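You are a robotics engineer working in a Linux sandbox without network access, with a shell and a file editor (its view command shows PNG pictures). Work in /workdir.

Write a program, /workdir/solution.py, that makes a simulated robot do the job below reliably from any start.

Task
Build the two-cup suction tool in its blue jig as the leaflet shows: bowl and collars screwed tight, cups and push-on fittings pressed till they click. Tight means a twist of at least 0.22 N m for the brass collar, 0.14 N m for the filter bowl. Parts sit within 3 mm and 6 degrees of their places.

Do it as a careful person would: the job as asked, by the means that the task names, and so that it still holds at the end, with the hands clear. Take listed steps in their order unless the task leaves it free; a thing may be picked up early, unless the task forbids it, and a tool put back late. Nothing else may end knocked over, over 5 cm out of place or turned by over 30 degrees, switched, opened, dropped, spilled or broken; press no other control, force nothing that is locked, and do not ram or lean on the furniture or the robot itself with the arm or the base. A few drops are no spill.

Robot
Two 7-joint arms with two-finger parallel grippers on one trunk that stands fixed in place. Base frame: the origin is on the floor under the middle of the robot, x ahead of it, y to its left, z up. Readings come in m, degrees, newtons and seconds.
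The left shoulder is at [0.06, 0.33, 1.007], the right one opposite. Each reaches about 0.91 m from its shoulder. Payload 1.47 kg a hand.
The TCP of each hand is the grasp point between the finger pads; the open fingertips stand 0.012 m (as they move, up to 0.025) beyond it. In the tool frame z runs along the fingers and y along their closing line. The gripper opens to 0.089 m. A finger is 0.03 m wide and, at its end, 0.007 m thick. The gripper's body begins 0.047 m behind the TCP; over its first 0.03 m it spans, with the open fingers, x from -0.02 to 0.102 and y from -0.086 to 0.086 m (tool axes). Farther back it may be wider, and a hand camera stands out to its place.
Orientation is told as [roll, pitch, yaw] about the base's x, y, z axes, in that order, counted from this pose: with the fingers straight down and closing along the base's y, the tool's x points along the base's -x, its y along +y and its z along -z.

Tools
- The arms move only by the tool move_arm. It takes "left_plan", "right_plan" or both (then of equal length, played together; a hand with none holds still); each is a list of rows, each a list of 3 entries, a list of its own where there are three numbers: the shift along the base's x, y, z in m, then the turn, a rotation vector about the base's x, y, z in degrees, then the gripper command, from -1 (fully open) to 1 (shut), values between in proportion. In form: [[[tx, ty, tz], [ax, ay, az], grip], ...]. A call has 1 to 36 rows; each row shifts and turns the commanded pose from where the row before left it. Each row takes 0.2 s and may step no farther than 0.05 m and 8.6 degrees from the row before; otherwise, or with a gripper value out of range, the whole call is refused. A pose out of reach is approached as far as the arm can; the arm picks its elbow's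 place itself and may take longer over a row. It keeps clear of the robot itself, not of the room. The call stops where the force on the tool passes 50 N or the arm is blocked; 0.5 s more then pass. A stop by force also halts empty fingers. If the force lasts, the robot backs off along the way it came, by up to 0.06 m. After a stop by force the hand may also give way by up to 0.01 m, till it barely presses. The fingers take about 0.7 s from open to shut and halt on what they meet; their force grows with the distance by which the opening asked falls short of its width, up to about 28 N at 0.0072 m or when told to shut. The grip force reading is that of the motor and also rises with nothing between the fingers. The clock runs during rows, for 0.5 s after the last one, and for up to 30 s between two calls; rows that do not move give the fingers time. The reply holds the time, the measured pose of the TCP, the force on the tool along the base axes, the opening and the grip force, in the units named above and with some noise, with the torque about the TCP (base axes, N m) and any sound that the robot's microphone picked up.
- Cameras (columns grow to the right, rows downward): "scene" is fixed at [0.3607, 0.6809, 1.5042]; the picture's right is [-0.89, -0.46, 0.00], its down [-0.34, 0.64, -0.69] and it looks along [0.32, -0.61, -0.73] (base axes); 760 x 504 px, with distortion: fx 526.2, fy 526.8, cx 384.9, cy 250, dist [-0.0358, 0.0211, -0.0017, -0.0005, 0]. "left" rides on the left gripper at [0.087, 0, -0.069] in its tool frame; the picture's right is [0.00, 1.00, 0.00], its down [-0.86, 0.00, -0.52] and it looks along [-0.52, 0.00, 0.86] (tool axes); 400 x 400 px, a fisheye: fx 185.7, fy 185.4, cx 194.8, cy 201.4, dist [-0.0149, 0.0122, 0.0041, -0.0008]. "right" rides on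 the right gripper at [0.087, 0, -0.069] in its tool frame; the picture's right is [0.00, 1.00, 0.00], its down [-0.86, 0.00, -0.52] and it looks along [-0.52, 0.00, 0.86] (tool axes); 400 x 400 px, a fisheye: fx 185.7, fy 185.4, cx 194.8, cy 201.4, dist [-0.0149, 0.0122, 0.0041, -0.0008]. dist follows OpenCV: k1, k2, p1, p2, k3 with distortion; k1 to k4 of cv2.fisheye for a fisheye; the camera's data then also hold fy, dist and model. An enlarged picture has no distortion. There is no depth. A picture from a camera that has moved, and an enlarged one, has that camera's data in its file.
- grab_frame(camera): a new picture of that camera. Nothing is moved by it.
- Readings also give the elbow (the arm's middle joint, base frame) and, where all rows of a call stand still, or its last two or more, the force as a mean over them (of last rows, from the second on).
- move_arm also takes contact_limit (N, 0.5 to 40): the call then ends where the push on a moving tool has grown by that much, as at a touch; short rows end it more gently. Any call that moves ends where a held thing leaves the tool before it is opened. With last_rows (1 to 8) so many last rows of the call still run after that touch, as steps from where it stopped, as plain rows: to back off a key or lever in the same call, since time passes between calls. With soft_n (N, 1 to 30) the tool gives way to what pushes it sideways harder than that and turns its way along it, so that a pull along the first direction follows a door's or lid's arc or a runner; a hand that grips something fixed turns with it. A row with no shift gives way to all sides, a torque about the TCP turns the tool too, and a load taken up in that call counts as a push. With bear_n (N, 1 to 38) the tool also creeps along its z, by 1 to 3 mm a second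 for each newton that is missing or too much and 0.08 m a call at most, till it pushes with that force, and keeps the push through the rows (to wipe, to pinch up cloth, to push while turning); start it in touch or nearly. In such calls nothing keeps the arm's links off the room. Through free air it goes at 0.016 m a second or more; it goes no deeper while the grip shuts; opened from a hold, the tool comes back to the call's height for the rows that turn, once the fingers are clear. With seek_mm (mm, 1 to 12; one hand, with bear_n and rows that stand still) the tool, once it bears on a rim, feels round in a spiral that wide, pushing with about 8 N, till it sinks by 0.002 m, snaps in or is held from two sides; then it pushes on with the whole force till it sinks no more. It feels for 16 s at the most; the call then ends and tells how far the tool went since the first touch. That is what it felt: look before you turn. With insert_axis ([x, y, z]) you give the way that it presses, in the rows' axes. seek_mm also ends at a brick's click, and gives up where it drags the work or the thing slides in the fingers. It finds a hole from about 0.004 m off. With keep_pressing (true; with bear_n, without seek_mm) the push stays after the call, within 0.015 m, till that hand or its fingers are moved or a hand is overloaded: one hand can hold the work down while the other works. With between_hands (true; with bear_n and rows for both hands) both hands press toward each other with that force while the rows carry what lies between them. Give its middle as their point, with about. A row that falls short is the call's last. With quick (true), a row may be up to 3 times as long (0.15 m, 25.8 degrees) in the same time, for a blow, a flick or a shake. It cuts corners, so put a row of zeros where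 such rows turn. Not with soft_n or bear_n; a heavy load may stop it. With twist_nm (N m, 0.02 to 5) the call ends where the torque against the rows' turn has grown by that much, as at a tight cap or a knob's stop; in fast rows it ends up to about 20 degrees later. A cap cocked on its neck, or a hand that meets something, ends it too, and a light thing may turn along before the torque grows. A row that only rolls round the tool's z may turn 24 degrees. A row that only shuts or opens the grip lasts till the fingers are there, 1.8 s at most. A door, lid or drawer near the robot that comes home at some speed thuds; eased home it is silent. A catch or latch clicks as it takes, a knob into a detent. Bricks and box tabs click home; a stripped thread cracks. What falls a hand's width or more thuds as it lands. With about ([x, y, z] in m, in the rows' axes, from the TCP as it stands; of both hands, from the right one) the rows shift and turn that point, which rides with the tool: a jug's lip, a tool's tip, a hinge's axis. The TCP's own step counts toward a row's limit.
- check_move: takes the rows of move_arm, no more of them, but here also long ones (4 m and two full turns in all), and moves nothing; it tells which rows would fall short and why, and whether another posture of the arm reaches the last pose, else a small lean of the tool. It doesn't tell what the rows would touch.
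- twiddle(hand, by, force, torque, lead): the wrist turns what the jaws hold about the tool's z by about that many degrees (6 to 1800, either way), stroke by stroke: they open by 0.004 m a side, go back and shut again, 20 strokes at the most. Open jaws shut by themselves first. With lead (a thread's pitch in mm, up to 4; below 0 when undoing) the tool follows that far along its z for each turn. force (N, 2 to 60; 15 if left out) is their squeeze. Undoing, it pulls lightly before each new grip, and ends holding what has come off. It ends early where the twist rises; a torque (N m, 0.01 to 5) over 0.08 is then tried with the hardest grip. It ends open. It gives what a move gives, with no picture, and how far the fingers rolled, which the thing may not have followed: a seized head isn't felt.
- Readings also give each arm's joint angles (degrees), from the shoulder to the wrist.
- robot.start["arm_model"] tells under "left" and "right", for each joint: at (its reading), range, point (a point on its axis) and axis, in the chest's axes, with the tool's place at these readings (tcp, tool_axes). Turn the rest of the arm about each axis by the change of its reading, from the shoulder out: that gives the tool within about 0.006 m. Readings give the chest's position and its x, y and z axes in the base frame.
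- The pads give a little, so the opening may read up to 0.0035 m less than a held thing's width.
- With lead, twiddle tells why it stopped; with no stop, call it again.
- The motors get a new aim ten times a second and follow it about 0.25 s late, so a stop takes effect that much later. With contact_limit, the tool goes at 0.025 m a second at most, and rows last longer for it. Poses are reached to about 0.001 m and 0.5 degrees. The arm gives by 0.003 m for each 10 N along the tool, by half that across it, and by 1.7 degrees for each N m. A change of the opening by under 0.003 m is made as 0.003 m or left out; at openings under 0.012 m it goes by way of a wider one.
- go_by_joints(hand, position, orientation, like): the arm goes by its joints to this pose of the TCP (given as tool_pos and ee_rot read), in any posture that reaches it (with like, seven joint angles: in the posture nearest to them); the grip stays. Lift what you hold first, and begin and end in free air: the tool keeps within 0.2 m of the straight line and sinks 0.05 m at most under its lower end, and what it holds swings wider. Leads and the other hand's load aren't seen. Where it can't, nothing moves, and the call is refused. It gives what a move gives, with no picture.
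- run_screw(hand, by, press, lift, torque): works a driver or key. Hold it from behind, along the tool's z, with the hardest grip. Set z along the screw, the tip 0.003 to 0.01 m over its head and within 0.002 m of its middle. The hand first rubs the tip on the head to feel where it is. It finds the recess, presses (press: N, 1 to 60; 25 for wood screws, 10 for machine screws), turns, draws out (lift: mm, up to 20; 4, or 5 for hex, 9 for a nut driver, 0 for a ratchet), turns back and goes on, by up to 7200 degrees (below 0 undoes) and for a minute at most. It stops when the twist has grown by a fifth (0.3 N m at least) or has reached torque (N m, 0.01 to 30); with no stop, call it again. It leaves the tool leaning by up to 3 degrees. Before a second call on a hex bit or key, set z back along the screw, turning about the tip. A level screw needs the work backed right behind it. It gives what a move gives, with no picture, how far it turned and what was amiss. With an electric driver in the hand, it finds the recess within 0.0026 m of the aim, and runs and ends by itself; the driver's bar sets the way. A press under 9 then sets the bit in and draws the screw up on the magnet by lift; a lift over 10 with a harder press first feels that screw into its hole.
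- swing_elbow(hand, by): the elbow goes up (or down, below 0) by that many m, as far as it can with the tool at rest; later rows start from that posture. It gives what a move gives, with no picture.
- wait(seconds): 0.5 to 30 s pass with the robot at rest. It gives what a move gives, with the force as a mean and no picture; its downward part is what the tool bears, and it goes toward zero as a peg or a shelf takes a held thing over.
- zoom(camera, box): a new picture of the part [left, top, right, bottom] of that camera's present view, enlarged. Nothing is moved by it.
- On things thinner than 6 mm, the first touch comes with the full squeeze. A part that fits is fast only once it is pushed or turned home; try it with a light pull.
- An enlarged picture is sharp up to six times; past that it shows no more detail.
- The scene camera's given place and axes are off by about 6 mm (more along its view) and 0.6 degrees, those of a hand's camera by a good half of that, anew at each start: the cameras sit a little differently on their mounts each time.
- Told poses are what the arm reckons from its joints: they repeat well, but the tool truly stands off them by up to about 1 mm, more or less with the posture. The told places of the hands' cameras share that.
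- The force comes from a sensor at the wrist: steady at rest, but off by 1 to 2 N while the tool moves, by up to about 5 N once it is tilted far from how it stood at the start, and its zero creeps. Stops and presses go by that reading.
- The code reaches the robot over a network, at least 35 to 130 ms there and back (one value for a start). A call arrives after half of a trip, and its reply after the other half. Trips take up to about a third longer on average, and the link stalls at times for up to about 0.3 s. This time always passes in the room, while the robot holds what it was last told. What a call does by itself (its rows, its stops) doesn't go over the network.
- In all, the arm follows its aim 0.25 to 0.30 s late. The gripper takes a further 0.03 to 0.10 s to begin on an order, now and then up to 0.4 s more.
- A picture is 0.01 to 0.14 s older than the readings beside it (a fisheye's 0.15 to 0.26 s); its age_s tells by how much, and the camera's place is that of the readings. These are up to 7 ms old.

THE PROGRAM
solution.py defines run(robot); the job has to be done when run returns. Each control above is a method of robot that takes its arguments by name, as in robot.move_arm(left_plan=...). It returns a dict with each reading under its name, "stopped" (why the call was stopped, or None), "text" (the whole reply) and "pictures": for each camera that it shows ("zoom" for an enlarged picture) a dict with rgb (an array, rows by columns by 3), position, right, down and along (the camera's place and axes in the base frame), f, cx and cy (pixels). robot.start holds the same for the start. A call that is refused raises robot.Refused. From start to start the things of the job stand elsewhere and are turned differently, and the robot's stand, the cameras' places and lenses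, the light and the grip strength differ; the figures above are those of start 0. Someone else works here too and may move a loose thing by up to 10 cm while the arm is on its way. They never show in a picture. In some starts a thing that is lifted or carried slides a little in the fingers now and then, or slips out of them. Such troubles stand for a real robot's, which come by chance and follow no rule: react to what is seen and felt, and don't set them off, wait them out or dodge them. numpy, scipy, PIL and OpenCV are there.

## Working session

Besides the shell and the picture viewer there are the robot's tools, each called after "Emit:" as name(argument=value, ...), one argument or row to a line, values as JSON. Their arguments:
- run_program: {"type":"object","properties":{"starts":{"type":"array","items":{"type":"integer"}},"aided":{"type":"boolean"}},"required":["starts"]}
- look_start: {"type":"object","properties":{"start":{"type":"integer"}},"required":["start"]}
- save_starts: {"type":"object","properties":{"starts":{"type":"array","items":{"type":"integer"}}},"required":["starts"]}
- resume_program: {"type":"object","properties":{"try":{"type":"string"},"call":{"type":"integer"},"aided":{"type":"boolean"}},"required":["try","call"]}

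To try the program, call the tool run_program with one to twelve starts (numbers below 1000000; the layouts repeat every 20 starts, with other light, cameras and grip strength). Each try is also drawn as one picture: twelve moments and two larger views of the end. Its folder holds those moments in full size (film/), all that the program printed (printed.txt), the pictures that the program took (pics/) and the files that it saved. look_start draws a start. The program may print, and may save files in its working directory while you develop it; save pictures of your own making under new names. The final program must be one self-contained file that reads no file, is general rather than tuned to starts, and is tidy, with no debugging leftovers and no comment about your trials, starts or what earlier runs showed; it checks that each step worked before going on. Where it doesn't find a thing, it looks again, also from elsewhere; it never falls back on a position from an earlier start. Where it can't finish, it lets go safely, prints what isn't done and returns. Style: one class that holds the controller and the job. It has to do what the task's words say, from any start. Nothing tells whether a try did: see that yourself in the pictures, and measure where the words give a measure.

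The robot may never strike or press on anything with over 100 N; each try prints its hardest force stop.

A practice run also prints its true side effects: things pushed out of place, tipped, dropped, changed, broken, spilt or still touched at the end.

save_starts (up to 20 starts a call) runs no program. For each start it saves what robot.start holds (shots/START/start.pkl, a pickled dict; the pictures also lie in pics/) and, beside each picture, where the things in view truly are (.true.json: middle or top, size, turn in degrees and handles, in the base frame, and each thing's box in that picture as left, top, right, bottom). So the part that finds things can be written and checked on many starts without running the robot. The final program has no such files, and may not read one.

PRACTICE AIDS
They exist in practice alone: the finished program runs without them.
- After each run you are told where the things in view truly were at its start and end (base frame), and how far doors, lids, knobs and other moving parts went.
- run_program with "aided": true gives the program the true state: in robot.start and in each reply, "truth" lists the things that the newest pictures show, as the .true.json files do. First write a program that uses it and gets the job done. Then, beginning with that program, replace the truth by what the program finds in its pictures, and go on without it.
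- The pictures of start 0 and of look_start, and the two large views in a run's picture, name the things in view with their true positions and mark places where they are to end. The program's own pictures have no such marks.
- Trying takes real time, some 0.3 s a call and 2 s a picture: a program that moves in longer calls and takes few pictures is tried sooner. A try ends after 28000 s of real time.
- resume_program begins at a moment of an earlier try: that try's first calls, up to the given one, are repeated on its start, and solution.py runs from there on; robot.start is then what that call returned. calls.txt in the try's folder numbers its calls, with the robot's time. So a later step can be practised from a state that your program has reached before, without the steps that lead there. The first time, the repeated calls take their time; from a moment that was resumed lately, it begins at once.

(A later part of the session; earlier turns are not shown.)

Emit:
run_program(
  starts=[2,5,10,13,16,17,18,19,0,1,6,15],
  aided=true,
)

```text
start 2: the program ran to its end; ended at 1558 s after 947 calls; force stops 0; side effects: none; picture: runs/028_start2/film.png
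truly, at the start (base frame, m): guide bush middle [0.638, 0.446, 0.748], turned -87.0 degrees; stem spring middle [0.55, 0.32, 0.752], turned 62.0 degrees; stem sleeve middle [0.723, 0.433, 0.753], turned -174.0 degrees; guide bush middle [0.57, -0.147, 0.748], turned 36.0 degrees; stem spring middle [0.571, 0.16, 0.752], turned -35.0 degrees; stem sleeve middle [0.809, -0.051, 0.753], turned -137.0 degrees; filter element middle [0.616, 0.265, 0.755], turned -177.0 degrees; brass collar middle [0.676, 0.254, 0.746], turned -146.0 degrees; bellows cup middle [0.641, 0.37, 0.752], turned -135.0 degrees; brass collar middle [0.619, 0.104, 0.746], turned -71.0 degrees; bellows cup middle [0.654, -0.094, 0.752], turned 50.0 degrees; filter bowl middle [0.859, 0.288, 0.757], turned -49.0 degrees; vacuum sensor middle [0.689, 0.15, 0.752], turned -126.0 degrees; vacuum ejector middle [0.751, -0.12, 0.753], turned -83.0 degrees; bronze silencer middle [0.677, 0.081, 0.749], turned 101.0 degrees
truly, at the end (base frame, m): guide bush middle [0.78, 0.265, 0.814], turned -91.0 degrees; stem spring middle [0.78, 0.266, 0.834], turned 63.0 degrees; stem sleeve middle [0.78, 0.265, 0.859], turned -175.0 degrees; guide bush middle [0.78, 0.015, 0.814], turned 64.0 degrees; stem spring middle [0.78, 0.015, 0.834], turned -49.0 degrees; stem sleeve middle [0.78, 0.015, 0.859], turned -152.0 degrees; filter element middle [0.78, 0.2, 0.83], turned -163.0 degrees; brass collar middle [0.78, 0.265, 0.878], turned -159.0 degrees; bellows cup middle [0.78, 0.265, 0.897], turned -135.0 degrees; brass collar middle [0.78, 0.015, 0.878], turned -84.0 degrees; bellows cup middle [0.78, 0.015, 0.897], turned 46.0 degrees; filter bowl middle [0.78, 0.2, 0.83], turned -22.0 degrees; vacuum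 sensor middle [0.78, 0.14, 0.824], turned 75.0 degrees; vacuum ejector middle [0.78, 0.08, 0.824], turned 90.0 degrees; bronze silencer middle [0.78, 0.08, 0.846], turned -109.0 degrees
The suction tool is built.

start 5: the program ran to its end; ended at 1367 s after 793 calls; force stops 0; side effects: none; picture: runs/028_start5/film.png
truly, at the start (base frame, m): guide bush middle [0.826, 0.32, 0.748], turned 10.0 degrees; stem spring middle [0.447, 0.238, 0.752], turned 0.0 degrees; stem sleeve middle [0.651, 0.425, 0.753], turned -67.0 degrees; guide bush middle [0.474, -0.18, 0.748], turned 83.0 degrees; stem spring middle [0.565, -0.003, 0.752], turned 62.0 degrees; stem sleeve middle [0.742, -0.369, 0.753], turned -83.0 degrees; filter element middle [0.551, 0.392, 0.755], turned -24.0 degrees; brass collar middle [0.506, 0.251, 0.746], turned -6.0 degrees; bellows cup middle [0.499, 0.165, 0.752], turned -179.0 degrees; brass collar middle [0.553, -0.225, 0.746], turned 122.0 degrees; bellows cup middle [0.662, -0.214, 0.752], turned -172.0 degrees; filter bowl middle [0.521, -0.089, 0.757], turned -66.0 degrees; vacuum sensor middle [0.58, 0.119, 0.752], turned -155.0 degrees; vacuum ejector middle [0.582, 0.059, 0.753], turned -111.0 degrees; bronze silencer middle [0.554, -0.316, 0.749], turned -51.0 degrees; tool bar middle [0.68, 0.04, 0.825], turned -90.0 degrees
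truly, at the end (base frame, m): guide bush middle [0.68, 0.165, 0.814], turned -4.0 degrees; stem spring middle [0.679, 0.165, 0.834], turned 0.0 degrees; stem sleeve middle [0.68, 0.166, 0.859], turned -67.0 degrees; guide bush middle [0.679, -0.084, 0.814], turned 85.0 degrees; stem spring middle [0.679, -0.085, 0.834], turned 104.0 degrees; stem sleeve middle [0.68, -0.085, 0.859], turned -83.0 degrees; filter element middle [0.68, 0.1, 0.83], turned -24.0 degrees; brass collar middle [0.68, 0.165, 0.878], turned -16.0 degrees; bellows cup middle [0.68, 0.165, 0.897], turned -179.0 degrees; brass collar middle [0.68, -0.085, 0.878], turned 113.0 degrees; bellows cup middle [0.68, -0.085, 0.897], turned -174.0 degrees; filter bowl middle [0.68, 0.1, 0.83], turned 83.0 degrees; vacuum sensor middle [0.68, 0.04, 0.824], turned 27.0 degrees; vacuum ejector middle [0.68, -0.02, 0.824], turned 90.0 degrees; bronze silencer middle [0.68, -0.02, 0.846], turned 78.0 degrees
The suction tool is built.

start 10: the program ran to its end; ended at 1160 s after 697 calls; force stops 0; side effects: suction bowl on the floor; picture: runs/028_start10/film.png
truly, at the start (base frame, m): guide bush middle [0.477, 0.441, 0.748], turned 143.0 degrees; stem spring middle [0.679, 0.522, 0.752], turned 108.0 degrees; stem sleeve middle [0.624, 0.292, 0.753], turned 35.0 degrees; guide bush middle [0.484, -0.317, 0.748], turned -96.0 degrees; stem spring middle [0.679, -0.17, 0.752], turned 167.0 degrees; stem sleeve middle [0.762, -0.096, 0.753], turned -65.0 degrees; filter element middle [0.449, 0.048, 0.755], turned 65.0 degrees; brass collar middle [0.547, 0.11, 0.746], turned -180.0 degrees; bellows cup middle [0.714, 0.323, 0.752], turned -81.0 degrees; brass collar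 middle [0.566, -0.167, 0.746], turned 27.0 degrees; bellows cup middle [0.676, -0.285, 0.752], turned 111.0 degrees; filter bowl middle [0.501, 0.262, 0.757], turned -5.0 degrees; vacuum sensor middle [0.577, -0.266, 0.752], turned 166.0 degrees; vacuum ejector middle [0.543, 0.34, 0.753], turned 159.0 degrees; bronze silencer middle [0.515, -0.254, 0.749], turned -18.0 degrees; tool bar middle [0.68, 0.09, 0.825], turned -90.0 degrees
truly, at the end (base frame, m): guide bush middle [0.477, 0.441, 0.748], turned 143.0 degrees; stem spring middle [0.679, 0.522, 0.752], turned 108.0 degrees; stem sleeve middle [0.624, 0.292, 0.753], turned 35.0 degrees; guide bush middle [0.484, -0.317, 0.748], turned -96.0 degrees; stem spring middle [0.679, -0.17, 0.752], turned 167.0 degrees; stem sleeve middle [0.762, -0.096, 0.753], turned -65.0 degrees; filter element middle [0.68, 0.15, 0.83], turned 65.0 degrees; brass collar middle [0.547, 0.11, 0.746], turned -180.0 degrees; bellows cup middle [0.714, 0.323, 0.752], turned -81.0 degrees; brass collar middle [0.566, -0.167, 0.746], turned 27.0 degrees; bellows cup middle [0.676, -0.285, 0.752], turned 111.0 degrees; filter bowl middle [0.318, 0.167, 0.017], turned -70.0 degrees; vacuum sensor middle [0.577, -0.266, 0.752], turned 166.0 degrees; vacuum ejector middle [0.543, 0.34, 0.753], turned 159.0 degrees; bronze silencer middle [0.515, -0.254, 0.749], turned -18.0 degrees
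Giving up: no loose bowl is to be seen.
Not done: bowl, sensor, ejector, silencer, bush, bush, spring, spring, sleeve, sleeve, collar, collar, cup, cup.

start 13: the program ran to its end; ended at 1487 s after 893 calls; force stops 0; side effects: none; picture: runs/028_start13/film.png
truly, at the start (base frame, m): guide bush middle [0.798, 0.011, 0.748], turned -144.0 degrees; stem spring middle [0.476, 0.1, 0.752], turned -116.0 degrees; stem sleeve middle [0.725, 0.376, 0.753], turned -129.0 degrees; guide bush middle [0.477, -0.044, 0.748], turned -131.0 degrees; stem spring middle [0.514, -0.137, 0.752], turned 178.0 degrees; stem sleeve middle [0.666, -0.222, 0.753], turned 61.0 degrees; filter element middle [0.591, 0.186, 0.755], turned 153.0 degrees; brass collar middle [0.572, 0.266, 0.746], turned 5.0 degrees; bellows cup middle [0.496, 0.251, 0.752], turned -74.0 degrees; brass collar middle [0.497, -0.333, 0.746], turned 42.0 degrees; bellows cup middle [0.702, -0.294, 0.752], turned 167.0 degrees; filter bowl middle [0.556, -0.005, 0.757], turned -26.0 degrees; vacuum sensor middle [0.589, -0.254, 0.752], turned -126.0 degrees; vacuum ejector middle [0.597, 0.07, 0.753], turned -51.0 degrees; bronze silencer middle [0.642, -0.398, 0.749], turned -41.0 degrees
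truly, at the end (base frame, m): guide bush middle [0.68, 0.165, 0.814], turned -126.0 degrees; stem spring middle [0.68, 0.164, 0.834], turned -115.0 degrees; stem sleeve middle [0.681, 0.164, 0.859], turned -131.0 degrees; guide bush middle [0.68, -0.085, 0.814], turned -136.0 degrees; stem spring middle [0.68, -0.085, 0.834], turned 177.0 degrees; stem sleeve middle [0.681, -0.085, 0.859], turned 14.0 degrees; filter element middle [0.68, 0.1, 0.83], turned 164.0 degrees; brass collar middle [0.68, 0.165, 0.878], turned -3.0 degrees; bellows cup middle [0.68, 0.165, 0.897], turned -75.0 degrees; brass collar middle [0.68, -0.085, 0.878], turned 34.0 degrees; bellows cup middle [0.68, -0.085, 0.897], turned 165.0 degrees; filter bowl middle [0.68, 0.1, 0.83], turned 41.0 degrees; vacuum sensor middle [0.68, 0.04, 0.824], turned 29.0 degrees; vacuum ejector middle [0.68, -0.02, 0.824], turned -90.0 degrees; bronze silencer middle [0.68, -0.02, 0.846], turned -92.0 degrees
The suction tool is built.

start 16: the program ran to its end; ended at 1351 s after 817 calls; force stops 0; side effects: none; picture: runs/028_start16/film.png
truly, at the start (base frame, m): guide bush middle [0.541, 0.078, 0.748], turned -157.0 degrees; stem spring middle [0.438, 0.378, 0.752], turned 176.0 degrees; stem sleeve middle [0.578, 0.494, 0.753], turned 51.0 degrees; guide bush middle [0.443, -0.248, 0.748], turned 62.0 degrees; stem spring middle [0.586, -0.196, 0.752], turned 28.0 degrees; stem sleeve middle [0.547, -0.147, 0.753], turned -93.0 degrees; filter element middle [0.458, -0.125, 0.755], turned 156.0 degrees; brass collar middle [0.488, 0.447, 0.746], turned 117.0 degrees; bellows cup middle [0.73, 0.396, 0.752], turned 159.0 degrees; brass collar middle [0.743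, -0.098, 0.746], turned -68.0 degrees; bellows cup middle [0.746, -0.01, 0.752], turned 0.0 degrees; filter bowl middle [0.627, 0.35, 0.757], turned 90.0 degrees; vacuum sensor middle [0.744, 0.105, 0.752], turned 100.0 degrees; vacuum ejector middle [0.464, 0.041, 0.753], turned -174.0 degrees; bronze silencer middle [0.771, -0.201, 0.749], turned -18.0 degrees; tool bar middle [0.63, 0.09, 0.825], turned -90.0 degrees
truly, at the end (base frame, m): guide bush middle [0.63, 0.216, 0.814], turned -159.0 degrees; stem spring middle [0.631, 0.215, 0.834], turned 178.0 degrees; stem sleeve middle [0.631, 0.216, 0.859], turned 51.0 degrees; guide bush middle [0.629, -0.034, 0.814], turned 57.0 degrees; stem spring middle [0.629, -0.034, 0.834], turned 27.0 degrees; stem sleeve middle [0.63, -0.034, 0.859], turned -93.0 degrees; filter element middle [0.63, 0.151, 0.83], turned 155.0 degrees; brass collar middle [0.63, 0.216, 0.878], turned 108.0 degrees; bellows cup middle [0.63, 0.216, 0.897], turned 161.0 degrees; brass collar middle [0.63, -0.034, 0.878], turned -77.0 degrees; bellows cup middle [0.63, -0.034, 0.897], turned 0.0 degrees; filter bowl middle [0.63, 0.151, 0.83], turned -97.0 degrees; vacuum sensor middle [0.63, 0.091, 0.824], turned -120.0 degrees; vacuum ejector middle [0.63, 0.031, 0.824], turned 90.0 degrees; bronze silencer middle [0.63, 0.031, 0.846], turned -57.0 degrees
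The suction tool is built.

start 17: the program ran to its end; ended at 1339 s after 834 calls; force stops 0; side effects: none; picture: runs/028_start17/film.png
truly, at the start (base frame, m): guide bush middle [0.599, 0.224, 0.748], turned 53.0 degrees; stem spring middle [0.592, -0.02, 0.752], turned -82.0 degrees; stem sleeve middle [0.525, 0.11, 0.753], turned 159.0 degrees; guide bush middle [0.662, -0.269, 0.748], turned -97.0 degrees; stem spring middle [0.488, -0.212, 0.752], turned 97.0 degrees; stem sleeve middle [0.536, -0.111, 0.753], turned 159.0 degrees; filter element middle [0.573, 0.167, 0.755], turned 69.0 degrees; brass collar middle [0.787, 0.28, 0.746], turned 168.0 degrees; bellows cup middle [0.79, 0.45, 0.752], turned 43.0 degrees; brass collar middle [0.509, -0.334, 0.746], turned 26.0 degrees; bellows cup middle [0.701, -0.179, 0.752], turned 172.0 degrees; filter bowl middle [0.511, 0.217, 0.757], turned -85.0 degrees; vacuum sensor middle [0.544, -0.265, 0.752], turned 56.0 degrees; vacuum ejector middle [0.552, -0.167, 0.753], turned -16.0 degrees; bronze silencer middle [0.774, -0.32, 0.749], turned 56.0 degrees; tool bar middle [0.68, 0.04, 0.825], turned -90.0 degrees
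truly, at the end (base frame, m): guide bush middle [0.599, 0.224, 0.748], turned 53.0 degrees; stem spring middle [0.592, -0.02, 0.752], turned -82.0 degrees; stem sleeve middle [0.525, 0.11, 0.753], turned 159.0 degrees; guide bush middle [0.662, -0.269, 0.748], turned -97.0 degrees; stem spring middle [0.488, -0.212, 0.752], turned 97.0 degrees; stem sleeve middle [0.536, -0.111, 0.753], turned 159.0 degrees; filter element middle [0.679, 0.1, 0.83], turned 69.0 degrees; brass collar middle [0.787, 0.28, 0.746], turned 168.0 degrees; bellows cup middle [0.79, 0.45, 0.752], turned 43.0 degrees; brass collar middle [0.509, -0.334, 0.746], turned 26.0 degrees; bellows cup middle [0.701, -0.179, 0.752], turned 172.0 degrees; filter bowl middle [0.68, 0.1, 0.83], turned 95.0 degrees; vacuum sensor middle [0.68, 0.04, 0.824], turned 123.0 degrees; vacuum ejector middle [0.113, 0.128, 0.063], turned -147.0 degrees; bronze silencer middle [0.774, -0.32, 0.749], turned 56.0 degrees
Giving up: no loose ejector is to be seen.
Not done: ejector, silencer, bush, bush, spring, spring, sleeve, sleeve, collar, collar, cup, cup.

start 18: the program ran to its end; ended at 866 s after 550 calls; force stops 0; side effects: none; picture: runs/028_start18/film.png
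truly, at the start (base frame, m): guide bush middle [0.59, 0.465, 0.748], turned -17.0 degrees; stem spring middle [0.6, 0.102, 0.752], turned -71.0 degrees; stem sleeve middle [0.502, 0.476, 0.753], turned -62.0 degrees; guide bush middle [0.506, 0.08, 0.748], turned -164.0 degrees; stem spring middle [0.577, -0.034, 0.752], turned 86.0 degrees; stem sleeve middle [0.768, 0.083, 0.753], turned 161.0 degrees; filter element middle [0.514, -0.065, 0.755], turned 97.0 degrees; brass collar middle [0.69, 0.328, 0.746], turned 78.0 degrees; bellows cup middle [0.56, 0.279, 0.752], turned -117.0 degrees; brass collar middle [0.778, -0.021, 0.746], turned -14.0 degrees; bellows cup middle [0.591, -0.221, 0.752], turned -109.0 degrees; filter bowl middle [0.53, 0.359, 0.757], turned 106.0 degrees; vacuum sensor middle [0.627, 0.389, 0.752], turned 178.0 degrees; vacuum ejector middle [0.602, -0.088, 0.753], turned 103.0 degrees; bronze silencer middle [0.542, 0.141, 0.749], turned 12.0 degrees; tool bar middle [0.68, 0.09, 0.825], turned -90.0 degrees
truly, at the end (base frame, m): guide bush middle [0.68, 0.215, 0.814], turned -18.0 degrees; stem spring middle [0.768, 0.023, 0.749], turned 72.0 degrees; stem sleeve middle [0.502, 0.476, 0.753], turned -62.0 degrees; guide bush middle [0.679, -0.035, 0.814], turned -180.0 degrees; stem spring middle [0.68, -0.035, 0.834], turned 163.0 degrees; stem sleeve middle [0.768, 0.083, 0.753], turned 161.0 degrees; filter element middle [0.679, 0.15, 0.83], turned 98.0 degrees; brass collar middle [0.69, 0.328, 0.746], turned 78.0 degrees; bellows cup middle [0.56, 0.279, 0.752], turned -117.0 degrees; brass collar middle [0.488, -0.148, 0.746], turned -24.0 degrees; bellows cup middle [0.591, -0.221, 0.752], turned -109.0 degrees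; filter bowl middle [0.68, 0.15, 0.83], turned -113.0 degrees; vacuum sensor middle [0.68, 0.09, 0.824], turned 14.0 degrees; vacuum ejector middle [0.68, 0.03, 0.824], turned -90.0 degrees; bronze silencer middle [0.68, 0.03, 0.846], turned -29.0 degrees
Giving up: no hand can take the spring.
Not done: spring, sleeve, sleeve, collar, collar, cup, cup.

start 19: the program ran to its end; ended at 1337 s after 795 calls; force stops 0; side effects: suction sensor on the floor; picture: runs/028_start19/film.png
truly, at the start (base frame, m): guide bush middle [0.574, 0.291, 0.748], turned -37.0 degrees; stem spring middle [0.714, 0.331, 0.752], turned -171.0 degrees; stem sleeve middle [0.508, 0.191, 0.753], turned -117.0 degrees; guide bush middle [0.523, 0.133, 0.748], turned -128.0 degrees; stem spring middle [0.696, -0.145, 0.752], turned -15.0 degrees; stem sleeve middle [0.646, -0.153, 0.753], turned 125.0 degrees; filter element middle [0.511, 0.385, 0.755], turned -177.0 degrees; brass collar middle [0.717, 0.464, 0.746], turned 80.0 degrees; bellows cup middle [0.568, 0.519, 0.752], turned 90.0 degrees; brass collar middle [0.491, -0.111, 0.746], turned -165.0 degrees; bellows cup middle [0.606, -0.295, 0.752], turned 157.0 degrees; filter bowl middle [0.747, 0.119, 0.757], turned -75.0 degrees; vacuum sensor middle [0.563, 0.052, 0.752], turned -124.0 degrees; vacuum ejector middle [0.617, -0.056, 0.753], turned 12.0 degrees; bronze silencer middle [0.771, -0.21, 0.749], turned 6.0 degrees
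truly, at the end (base frame, m): guide bush middle [0.574, 0.291, 0.748], turned -37.0 degrees; stem spring middle [0.714, 0.331, 0.752], turned -171.0 degrees; stem sleeve middle [0.508, 0.191, 0.753], turned -117.0 degrees; guide bush middle [0.523, 0.133, 0.748], turned -128.0 degrees; stem spring middle [0.696, -0.145, 0.752], turned -15.0 degrees; stem sleeve middle [0.646, -0.153, 0.753], turned 125.0 degrees; filter element middle [0.679, 0.2, 0.83], turned -173.0 degrees; brass collar middle [0.717, 0.464, 0.746], turned 80.0 degrees; bellows cup middle [0.568, 0.519, 0.752], turned 90.0 degrees; brass collar middle [0.491, -0.111, 0.746], turned -165.0 degrees; bellows cup middle [0.606, -0.295, 0.752], turned 157.0 degrees; filter bowl middle [0.68, 0.2, 0.83], turned 149.0 degrees; vacuum sensor middle [0.291, 0.015, 0.012], turned 79.0 degrees; vacuum ejector middle [0.617, -0.056, 0.753], turned 12.0 degrees; bronze silencer middle [0.771, -0.21, 0.749], turned 6.0 degrees
Giving up: no loose sensor is to be seen.
Not done: sensor, ejector, silencer, bush, bush, spring, spring, sleeve, sleeve, collar, collar, cup, cup.

start 0: the program ran to its end; ended at 1448 s after 848 calls; force stops 0; side effects: none; picture: runs/028_start0/film.png
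truly, at the start (base frame, m): guide bush middle [0.741, 0.364, 0.748], turned -86.0 degrees; stem spring middle [0.615, 0.33, 0.752], turned -62.0 degrees; stem sleeve middle [0.571, 0.147, 0.753], turned 82.0 degrees; guide bush middle [0.58, -0.223, 0.748], turned 138.0 degrees; stem spring middle [0.527, 0.132, 0.752], turned -135.0 degrees; stem sleeve middle [0.79, 0.083, 0.753], turned -176.0 degrees; filter element middle [0.705, 0.412, 0.755], turned 67.0 degrees; brass collar middle [0.748, 0.302, 0.746], turned -94.0 degrees; bellows cup middle [0.577, 0.233, 0.752], turned 13.0 degrees; brass collar middle [0.777, -0.123, 0.746], turned -43.0 degrees; bellows cup middle [0.68, -0.283, 0.752], turned -157.0 degrees; filter bowl middle [0.584, -0.12, 0.757], turned -148.0 degrees; vacuum sensor middle [0.552, 0.385, 0.752], turned -148.0 degrees; vacuum ejector middle [0.521, 0.005, 0.753], turned 47.0 degrees; bronze silencer middle [0.766, -0.062, 0.749], turned -165.0 degrees; tool bar middle [0.68, 0.09, 0.825], turned -90.0 degrees
truly, at the end (base frame, m): guide bush middle [0.681, 0.214, 0.814], turned -85.0 degrees; stem spring middle [0.68, 0.215, 0.834], turned -64.0 degrees; stem sleeve middle [0.681, 0.215, 0.859], turned 82.0 degrees; guide bush middle [0.68, -0.036, 0.814], turned 139.0 degrees; stem spring middle [0.68, -0.035, 0.834], turned -135.0 degrees; stem sleeve middle [0.68, -0.036, 0.859], turned -175.0 degrees; filter element middle [0.681, 0.15, 0.83], turned 58.0 degrees; brass collar middle [0.68, 0.215, 0.878], turned -102.0 degrees; bellows cup middle [0.68, 0.215, 0.897], turned 13.0 degrees; brass collar middle [0.68, -0.035, 0.878], turned -52.0 degrees; bellows cup middle [0.68, -0.035, 0.897], turned -148.0 degrees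; filter bowl middle [0.68, 0.15, 0.83], turned 52.0 degrees; vacuum sensor middle [0.68, 0.09, 0.824], turned 121.0 degrees; vacuum ejector middle [0.68, 0.03, 0.824], turned -90.0 degrees; bronze silencer middle [0.68, 0.03, 0.846], turned 76.0 degrees
The suction tool is built.

start 1: the program ran to its end; ended at 1679 s after 981 calls; force stops 0; side effects: none; picture: runs/028_start1/film.png
truly, at the start (base frame, m): guide bush middle [0.543, 0.132, 0.748], turned 31.0 degrees; stem spring middle [0.469, 0.242, 0.752], turned -93.0 degrees; stem sleeve middle [0.545, 0.048, 0.753], turned -41.0 degrees; guide bush middle [0.498, -0.098, 0.748], turned -116.0 degrees; stem spring middle [0.763, -0.048, 0.752], turned 107.0 degrees; stem sleeve middle [0.573, -0.122, 0.753], turned 101.0 degrees; filter element middle [0.65, 0.344, 0.755], turned -97.0 degrees; brass collar middle [0.771, 0.442, 0.746], turned -144.0 degrees; bellows cup middle [0.577, 0.441, 0.752], turned -58.0 degrees; brass collar middle [0.571, -0.054, 0.746], turned -42.0 degrees; bellows cup middle [0.718, -0.194, 0.752], turned 146.0 degrees; filter bowl middle [0.767, 0.128, 0.757], turned -62.0 degrees; vacuum sensor middle [0.645, -0.163, 0.752], turned 15.0 degrees; vacuum ejector middle [0.525, 0.303, 0.753], turned -67.0 degrees; bronze silencer middle [0.77, 0.197, 0.749], turned 46.0 degrees
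truly, at the end (base frame, m): guide bush middle [0.68, 0.265, 0.814], turned 28.0 degrees; stem spring middle [0.68, 0.265, 0.834], turned -91.0 degrees; stem sleeve middle [0.68, 0.265, 0.859], turned -43.0 degrees; guide bush middle [0.68, 0.015, 0.814], turned -116.0 degrees; stem spring middle [0.68, 0.016, 0.834], turned 105.0 degrees; stem sleeve middle [0.68, 0.015, 0.859], turned 101.0 degrees; filter element middle [0.68, 0.2, 0.83], turned -113.0 degrees; brass collar middle [0.68, 0.265, 0.878], turned -153.0 degrees; bellows cup middle [0.68, 0.265, 0.897], turned -52.0 degrees; brass collar middle [0.68, 0.015, 0.878], turned -56.0 degrees; bellows cup middle [0.68, 0.015, 0.897], turned 148.0 degrees; filter bowl middle [0.68, 0.2, 0.83], turned -11.0 degrees; vacuum sensor middle [0.68, 0.14, 0.824], turned 38.0 degrees; vacuum ejector middle [0.68, 0.08, 0.824], turned 90.0 degrees; bronze silencer middle [0.68, 0.08, 0.846], turned 52.0 degrees
The suction tool is built.

start 6: the program ran to its end; ended at 1477 s after 905 calls; force stops 0; side effects: none; picture: runs/028_start6/film.png
truly, at the start (base frame, m): guide bush middle [0.511, 0.413, 0.748], turned -141.0 degrees; stem spring middle [0.44, -0.041, 0.752], turned -51.0 degrees; stem sleeve middle [0.512, 0.055, 0.753], turned -176.0 degrees; guide bush middle [0.629, -0.221, 0.748], turned 162.0 degrees; stem spring middle [0.521, -0.29, 0.752], turned -85.0 degrees; stem sleeve middle [0.753, -0.351, 0.753], turned 54.0 degrees; filter element middle [0.477, 0.151, 0.755], turned -109.0 degrees; brass collar middle [0.727, 0.097, 0.746], turned 143.0 degrees; bellows cup middle [0.601, 0.292, 0.752], turned -29.0 degrees; brass collar middle [0.456, -0.3,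 0.746], turned 179.0 degrees; bellows cup middle [0.53, -0.231, 0.752], turned -2.0 degrees; filter bowl middle [0.554, -0.154, 0.757], turned 155.0 degrees; vacuum sensor middle [0.426, 0.242, 0.752], turned -109.0 degrees; vacuum ejector middle [0.721, -0.033, 0.753], turned 129.0 degrees; bronze silencer middle [0.398, -0.073, 0.749], turned -91.0 degrees; tool bar middle [0.63, -0.01, 0.825], turned -90.0 degrees
truly, at the end (base frame, m): guide bush middle [0.63, 0.115, 0.814], turned -144.0 degrees; stem spring middle [0.63, 0.115, 0.834], turned -51.0 degrees; stem sleeve middle [0.63, 0.115, 0.859], turned -176.0 degrees; guide bush middle [0.63, -0.136, 0.814], turned 167.0 degrees; stem spring middle [0.63, -0.136, 0.834], turned -85.0 degrees; stem sleeve middle [0.631, -0.135, 0.859], turned 52.0 degrees; filter element middle [0.63, 0.05, 0.83], turned -110.0 degrees; brass collar middle [0.63, 0.115, 0.878], turned 135.0 degrees; bellows cup middle [0.63, 0.115, 0.897], turned -30.0 degrees; brass collar middle [0.63, -0.135, 0.878], turned 171.0 degrees; bellows cup middle [0.63, -0.135, 0.897], turned 1.0 degrees; filter bowl middle [0.63, 0.05, 0.83], turned -8.0 degrees; vacuum sensor middle [0.63, -0.01, 0.824], turned 59.0 degrees; vacuum ejector middle [0.63, -0.07, 0.824], turned -90.0 degrees; bronze silencer middle [0.63, -0.07, 0.846], turned 137.0 degrees
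The suction tool is built.

start 15: the program ran to its end; ended at 1024 s after 677 calls; force stops 0; side effects: none; picture: runs/028_start15/film.png
truly, at the start (base frame, m): guide bush middle [0.6, 0.402, 0.748], turned 19.0 degrees; stem spring middle [0.569, 0.081, 0.752], turned 106.0 degrees; stem sleeve middle [0.821, 0.114, 0.753], turned -69.0 degrees; guide bush middle [0.51, -0.195, 0.748], turned -84.0 degrees; stem spring middle [0.559, -0.244, 0.752], turned 61.0 degrees; stem sleeve middle [0.595, -0.008, 0.753], turned -37.0 degrees; filter element middle [0.53, 0.128, 0.755], turned -21.0 degrees; brass collar middle [0.699, 0.503, 0.746], turned 80.0 degrees; bellows cup middle [0.777, 0.293, 0.752], turned 124.0 degrees; brass collar middle [0.568, -0.182, 0.746], turned 64.0 degrees; bellows cup middle [0.741, -0.153, 0.752], turned -133.0 degrees; filter bowl middle [0.569, 0.484, 0.757], turned 125.0 degrees; vacuum sensor middle [0.59, 0.226, 0.752], turned 166.0 degrees; vacuum ejector middle [0.589, -0.103, 0.753], turned 69.0 degrees; bronze silencer middle [0.646, 0.09, 0.749], turned -101.0 degrees
truly, at the end (base frame, m): guide bush middle [0.731, 0.215, 0.814], turned 14.0 degrees; stem spring middle [0.731, 0.214, 0.834], turned 110.0 degrees; stem sleeve middle [0.731, 0.215, 0.859], turned -74.0 degrees; guide bush middle [0.731, -0.035, 0.814], turned -70.0 degrees; stem spring middle [0.731, -0.036, 0.834], turned 59.0 degrees; stem sleeve middle [0.788, -0.038, 0.752], turned -179.0 degrees; filter element middle [0.731, 0.15, 0.83], turned -49.0 degrees; brass collar middle [0.699, 0.503, 0.746], turned 80.0 degrees; bellows cup middle [0.777, 0.293, 0.752], turned 124.0 degrees; brass collar middle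 [0.568, -0.182, 0.746], turned 64.0 degrees; bellows cup middle [0.741, -0.153, 0.752], turned -133.0 degrees; filter bowl middle [0.73, 0.15, 0.83], turned -52.0 degrees; vacuum sensor middle [0.73, 0.09, 0.824], turned -16.0 degrees; vacuum ejector middle [0.73, 0.03, 0.824], turned -89.0 degrees; bronze silencer middle [0.73, 0.03, 0.846], turned 92.0 degrees
Giving up: no hand can take the sleeve.
Not done: sleeve, collar, collar, cup, cup.
```

```bash
cd /workdir/runs; for s in 10 17 19 18 15; do echo "== $s"; grep -E "TROUBLE|SLID|STOP|HUNT|move|HEARD" 028_start$s/notes.txt | grep -B3 -A3 -m1 -E "left the tool|thud|did not close" | cut -c1-190; done
```

```text
== 10
68 103 move left filter [  0.449   0.051   0.775 270.      0.   ] [  0.68    0.152   0.85  270.      0.   ] 0.121
91 141 move left bowl [  0.501   0.262   0.766 174.753   0.   ] [ 0.533 -0.045  0.766 20.     0.   ] 6.627
94 148 HEARD ['heard: thud']
95 149 HUNT bowl [0.501 0.262 0.757]
161 254 HUNTED False [([0.318, 0.167, 0.017], 91)]
161 254 HUNT bowl None
== 17
70 100 move left filter [  0.573   0.165   0.775 255.      0.   ] [  0.682   0.101   0.85  255.      0.   ] 0.242
95 140 move right bowl [  0.513   0.202   0.77  274.921  45.   ] [  0.483   0.007   0.776 280.    -45.   ] 2.094
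105 159 STOP stopped in row 5 (right hand): the held thing left the tool; the commanded pose is now the measured one
105 160 TROUBLE the right hand was stopped as it rose: stopped in row 5 (right hand): the held thing left the tool; the commanded pose is now the measured one
105 160 HUNT bowl [0.514 0.205 0.839]
123 184 HUNTED True [([0.502, 0.269, 0.762], 0)]
== 19
70 108 move left bowl [  0.746   0.12    0.774 195.117  10.   ] [  0.534  -0.023   0.774 120.     10.   ] 9.549
89 147 move left filter [  0.51    0.385   0.775 105.      0.   ] [  0.68    0.201   0.85  105.      0.   ] 0.116
113 178 move right bowl [  0.522  -0.032   0.768 210.299  55.   ] [  0.499  -0.011   0.777 180.    -35.   ] 1.55
124 197 STOP stopped in row 5 (right hand): the held thing left the tool; the commanded pose is now the measured one
124 199 TROUBLE the right hand was stopped as it rose: stopped in row 5 (right hand): the held thing left the tool; the commanded pose is now the measured one
124 199 HUNT bowl [ 0.52  -0.026  0.838]
127 203 HUNTED True [([0.459, -0.014, 0.757], 91)]
== 18
455 720 move left bush [  0.59    0.465   0.769 195.     10.   ] [  0.678   0.216   0.835 195.     10.   ] 2.351
485 766 move right spring [ 0.578 -0.034  0.771 90.    10.   ] [  0.679  -0.035   0.853 165.     10.   ] 2.082
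512 812 move left spring [  0.598   0.104   0.771 135.     10.   ] [  0.678   0.216   0.853 135.     10.   ] 1.919
524 835 STOP stopped in row 6 (left hand): the held thing left the tool; the commanded pose is now the measured one
524 835 HEARD ['heard: thud']
524 837 TROUBLE the left arm was stopped on its way: stopped in row 6 (left hand): the held thing left the tool; the commanded pose is now the measured one
524 837 HUNT spring [0.61  0.118 0.975]
== 15
556 854 move left sleeve [  0.596   0.151   0.775 165.     20.   ] [  0.728   0.215   0.881 165.     20.   ] 0.443
585 895 move right sleeve [  0.522  -0.045   0.775 300.     20.   ] [  0.729  -0.037   0.881 210.     20.   ] 0.752
599 921 SLID 71 [16.   0.7  5.9] 0
609 934 HEARD ['heard: thud']
617 944 TROUBLE the sleeve does not sit well on its pin
617 944 move right sleeve [  0.509  -0.029   0.775 210.     20.   ] [  0.729  -0.037   0.881 210.     20.   ] 0.466
621 949 HUNT sleeve [ 0.511 -0.028  0.753]
```

```bash
cd /workdir/runs; for s in 2 5 13 16 0 1 6 18 15; do echo "== $s"; grep -E "TROUBLE|HUNT|thud" 028_start$s/notes.txt | cut -c1-150 | head -12; done
```

```text
== 2
== 5
== 13
275 452 TROUBLE the left arm was stopped on its way: stopped in row 10 (left hand): the held thing left the tool; the commanded pose is now the measur
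275 452 HUNT ejector [0.561 0.051 0.843]
279 458 HUNTED True [([0.555, 0.123, 0.753], 90)]
562 892 HEARD ['heard: thud']
562 895 TROUBLE the right arm was stopped on its way: stopped in row 11 (right hand): the held thing left the tool; the commanded pose is now the meas
562 895 HUNT sleeve [ 0.667 -0.087  0.975]
565 898 HUNTED True [([0.725, 0.376, 0.753], 0), ([0.666, -0.181, 0.753], 0)]
== 16
71 103 HUNT collar None
85 123 HUNTED True [([0.488, 0.447, 0.746], 0), ([0.743, -0.098, 0.746], 0)]
== 0
76 127 TROUBLE the right hand was stopped as it rose: stopped in row 5 (right hand): the held thing left the tool; the commanded pose is now the measu
76 127 HUNT silencer [ 0.77  -0.062  0.841]
79 130 HUNTED True [([0.776, -0.061, 0.749], 91)]
349 573 TROUBLE the right arm was stopped on its way: stopped in row 15 (right hand): the held thing left the tool; the commanded pose is now the meas
349 573 HUNT silencer [ 0.53  -0.093  0.842]
353 577 HUNTED True [([0.506, -0.171, 0.749], 91)]
== 1
87 153 TROUBLE the silencer has left the fingers
88 154 HUNT silencer [ 0.486 -0.01   0.767]
95 168 HUNTED True [([0.584, 0.012, 0.749], 91)]
132 225 TROUBLE the fingers met something on their way down to the bowl
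286 528 TROUBLE the fingers did not close on the sensor
286 528 HUNT sensor [ 0.486 -0.009  0.758]
293 540 HUNTED True [([0.46, -0.096, 0.758], 0)]
865 1540 TROUBLE the left hand was stopped as it rose: stopped in row 5 (left hand): the held thing left the tool; the commanded pose is now the measu
865 1540 HUNT cup [0.576 0.442 0.836]
868 1543 HUNTED True [([0.577, 0.441, 0.752], 0), ([0.718, -0.194, 0.752], 0)]
== 6
821 1380 TROUBLE the cup did not click
== 18
524 835 HEARD ['heard: thud']
524 837 TROUBLE the left arm was stopped on its way: stopped in row 6 (left hand): the held thing left the tool; the commanded pose is now the measure
524 837 HUNT spring [0.61  0.118 0.975]
527 839 HUNTED True [([0.768, 0.023, 0.749], 90), ([0.68, -0.035, 0.834], 0)]
530 844 TROUBLE no hand can take the spring
533 847 TROUBLE no hand can take the spring
536 850 TROUBLE no hand can take the spring
539 853 TROUBLE no hand can take the spring
542 856 TROUBLE no hand can take the spring
545 858 TROUBLE no hand can take the spring
548 861 TROUBLE no hand can take the spring
== 15
609 934 HEARD ['heard: thud']
617 944 TROUBLE the sleeve does not sit well on its pin
621 949 HUNT sleeve [ 0.511 -0.028  0.753]
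653 994 HUNTED True [([0.731, 0.215, 0.859], 0), ([0.788, -0.038, 0.752], 90)]
656 998 TROUBLE no hand can take the sleeve
660 1002 TROUBLE no hand can take the sleeve
663 1006 TROUBLE no hand can take the sleeve
666 1009 TROUBLE no hand can take the sleeve
669 1012 TROUBLE no hand can take the sleeve
672 1015 TROUBLE no hand can take the sleeve
675 1018 TROUBLE no hand can take the sleeve
```

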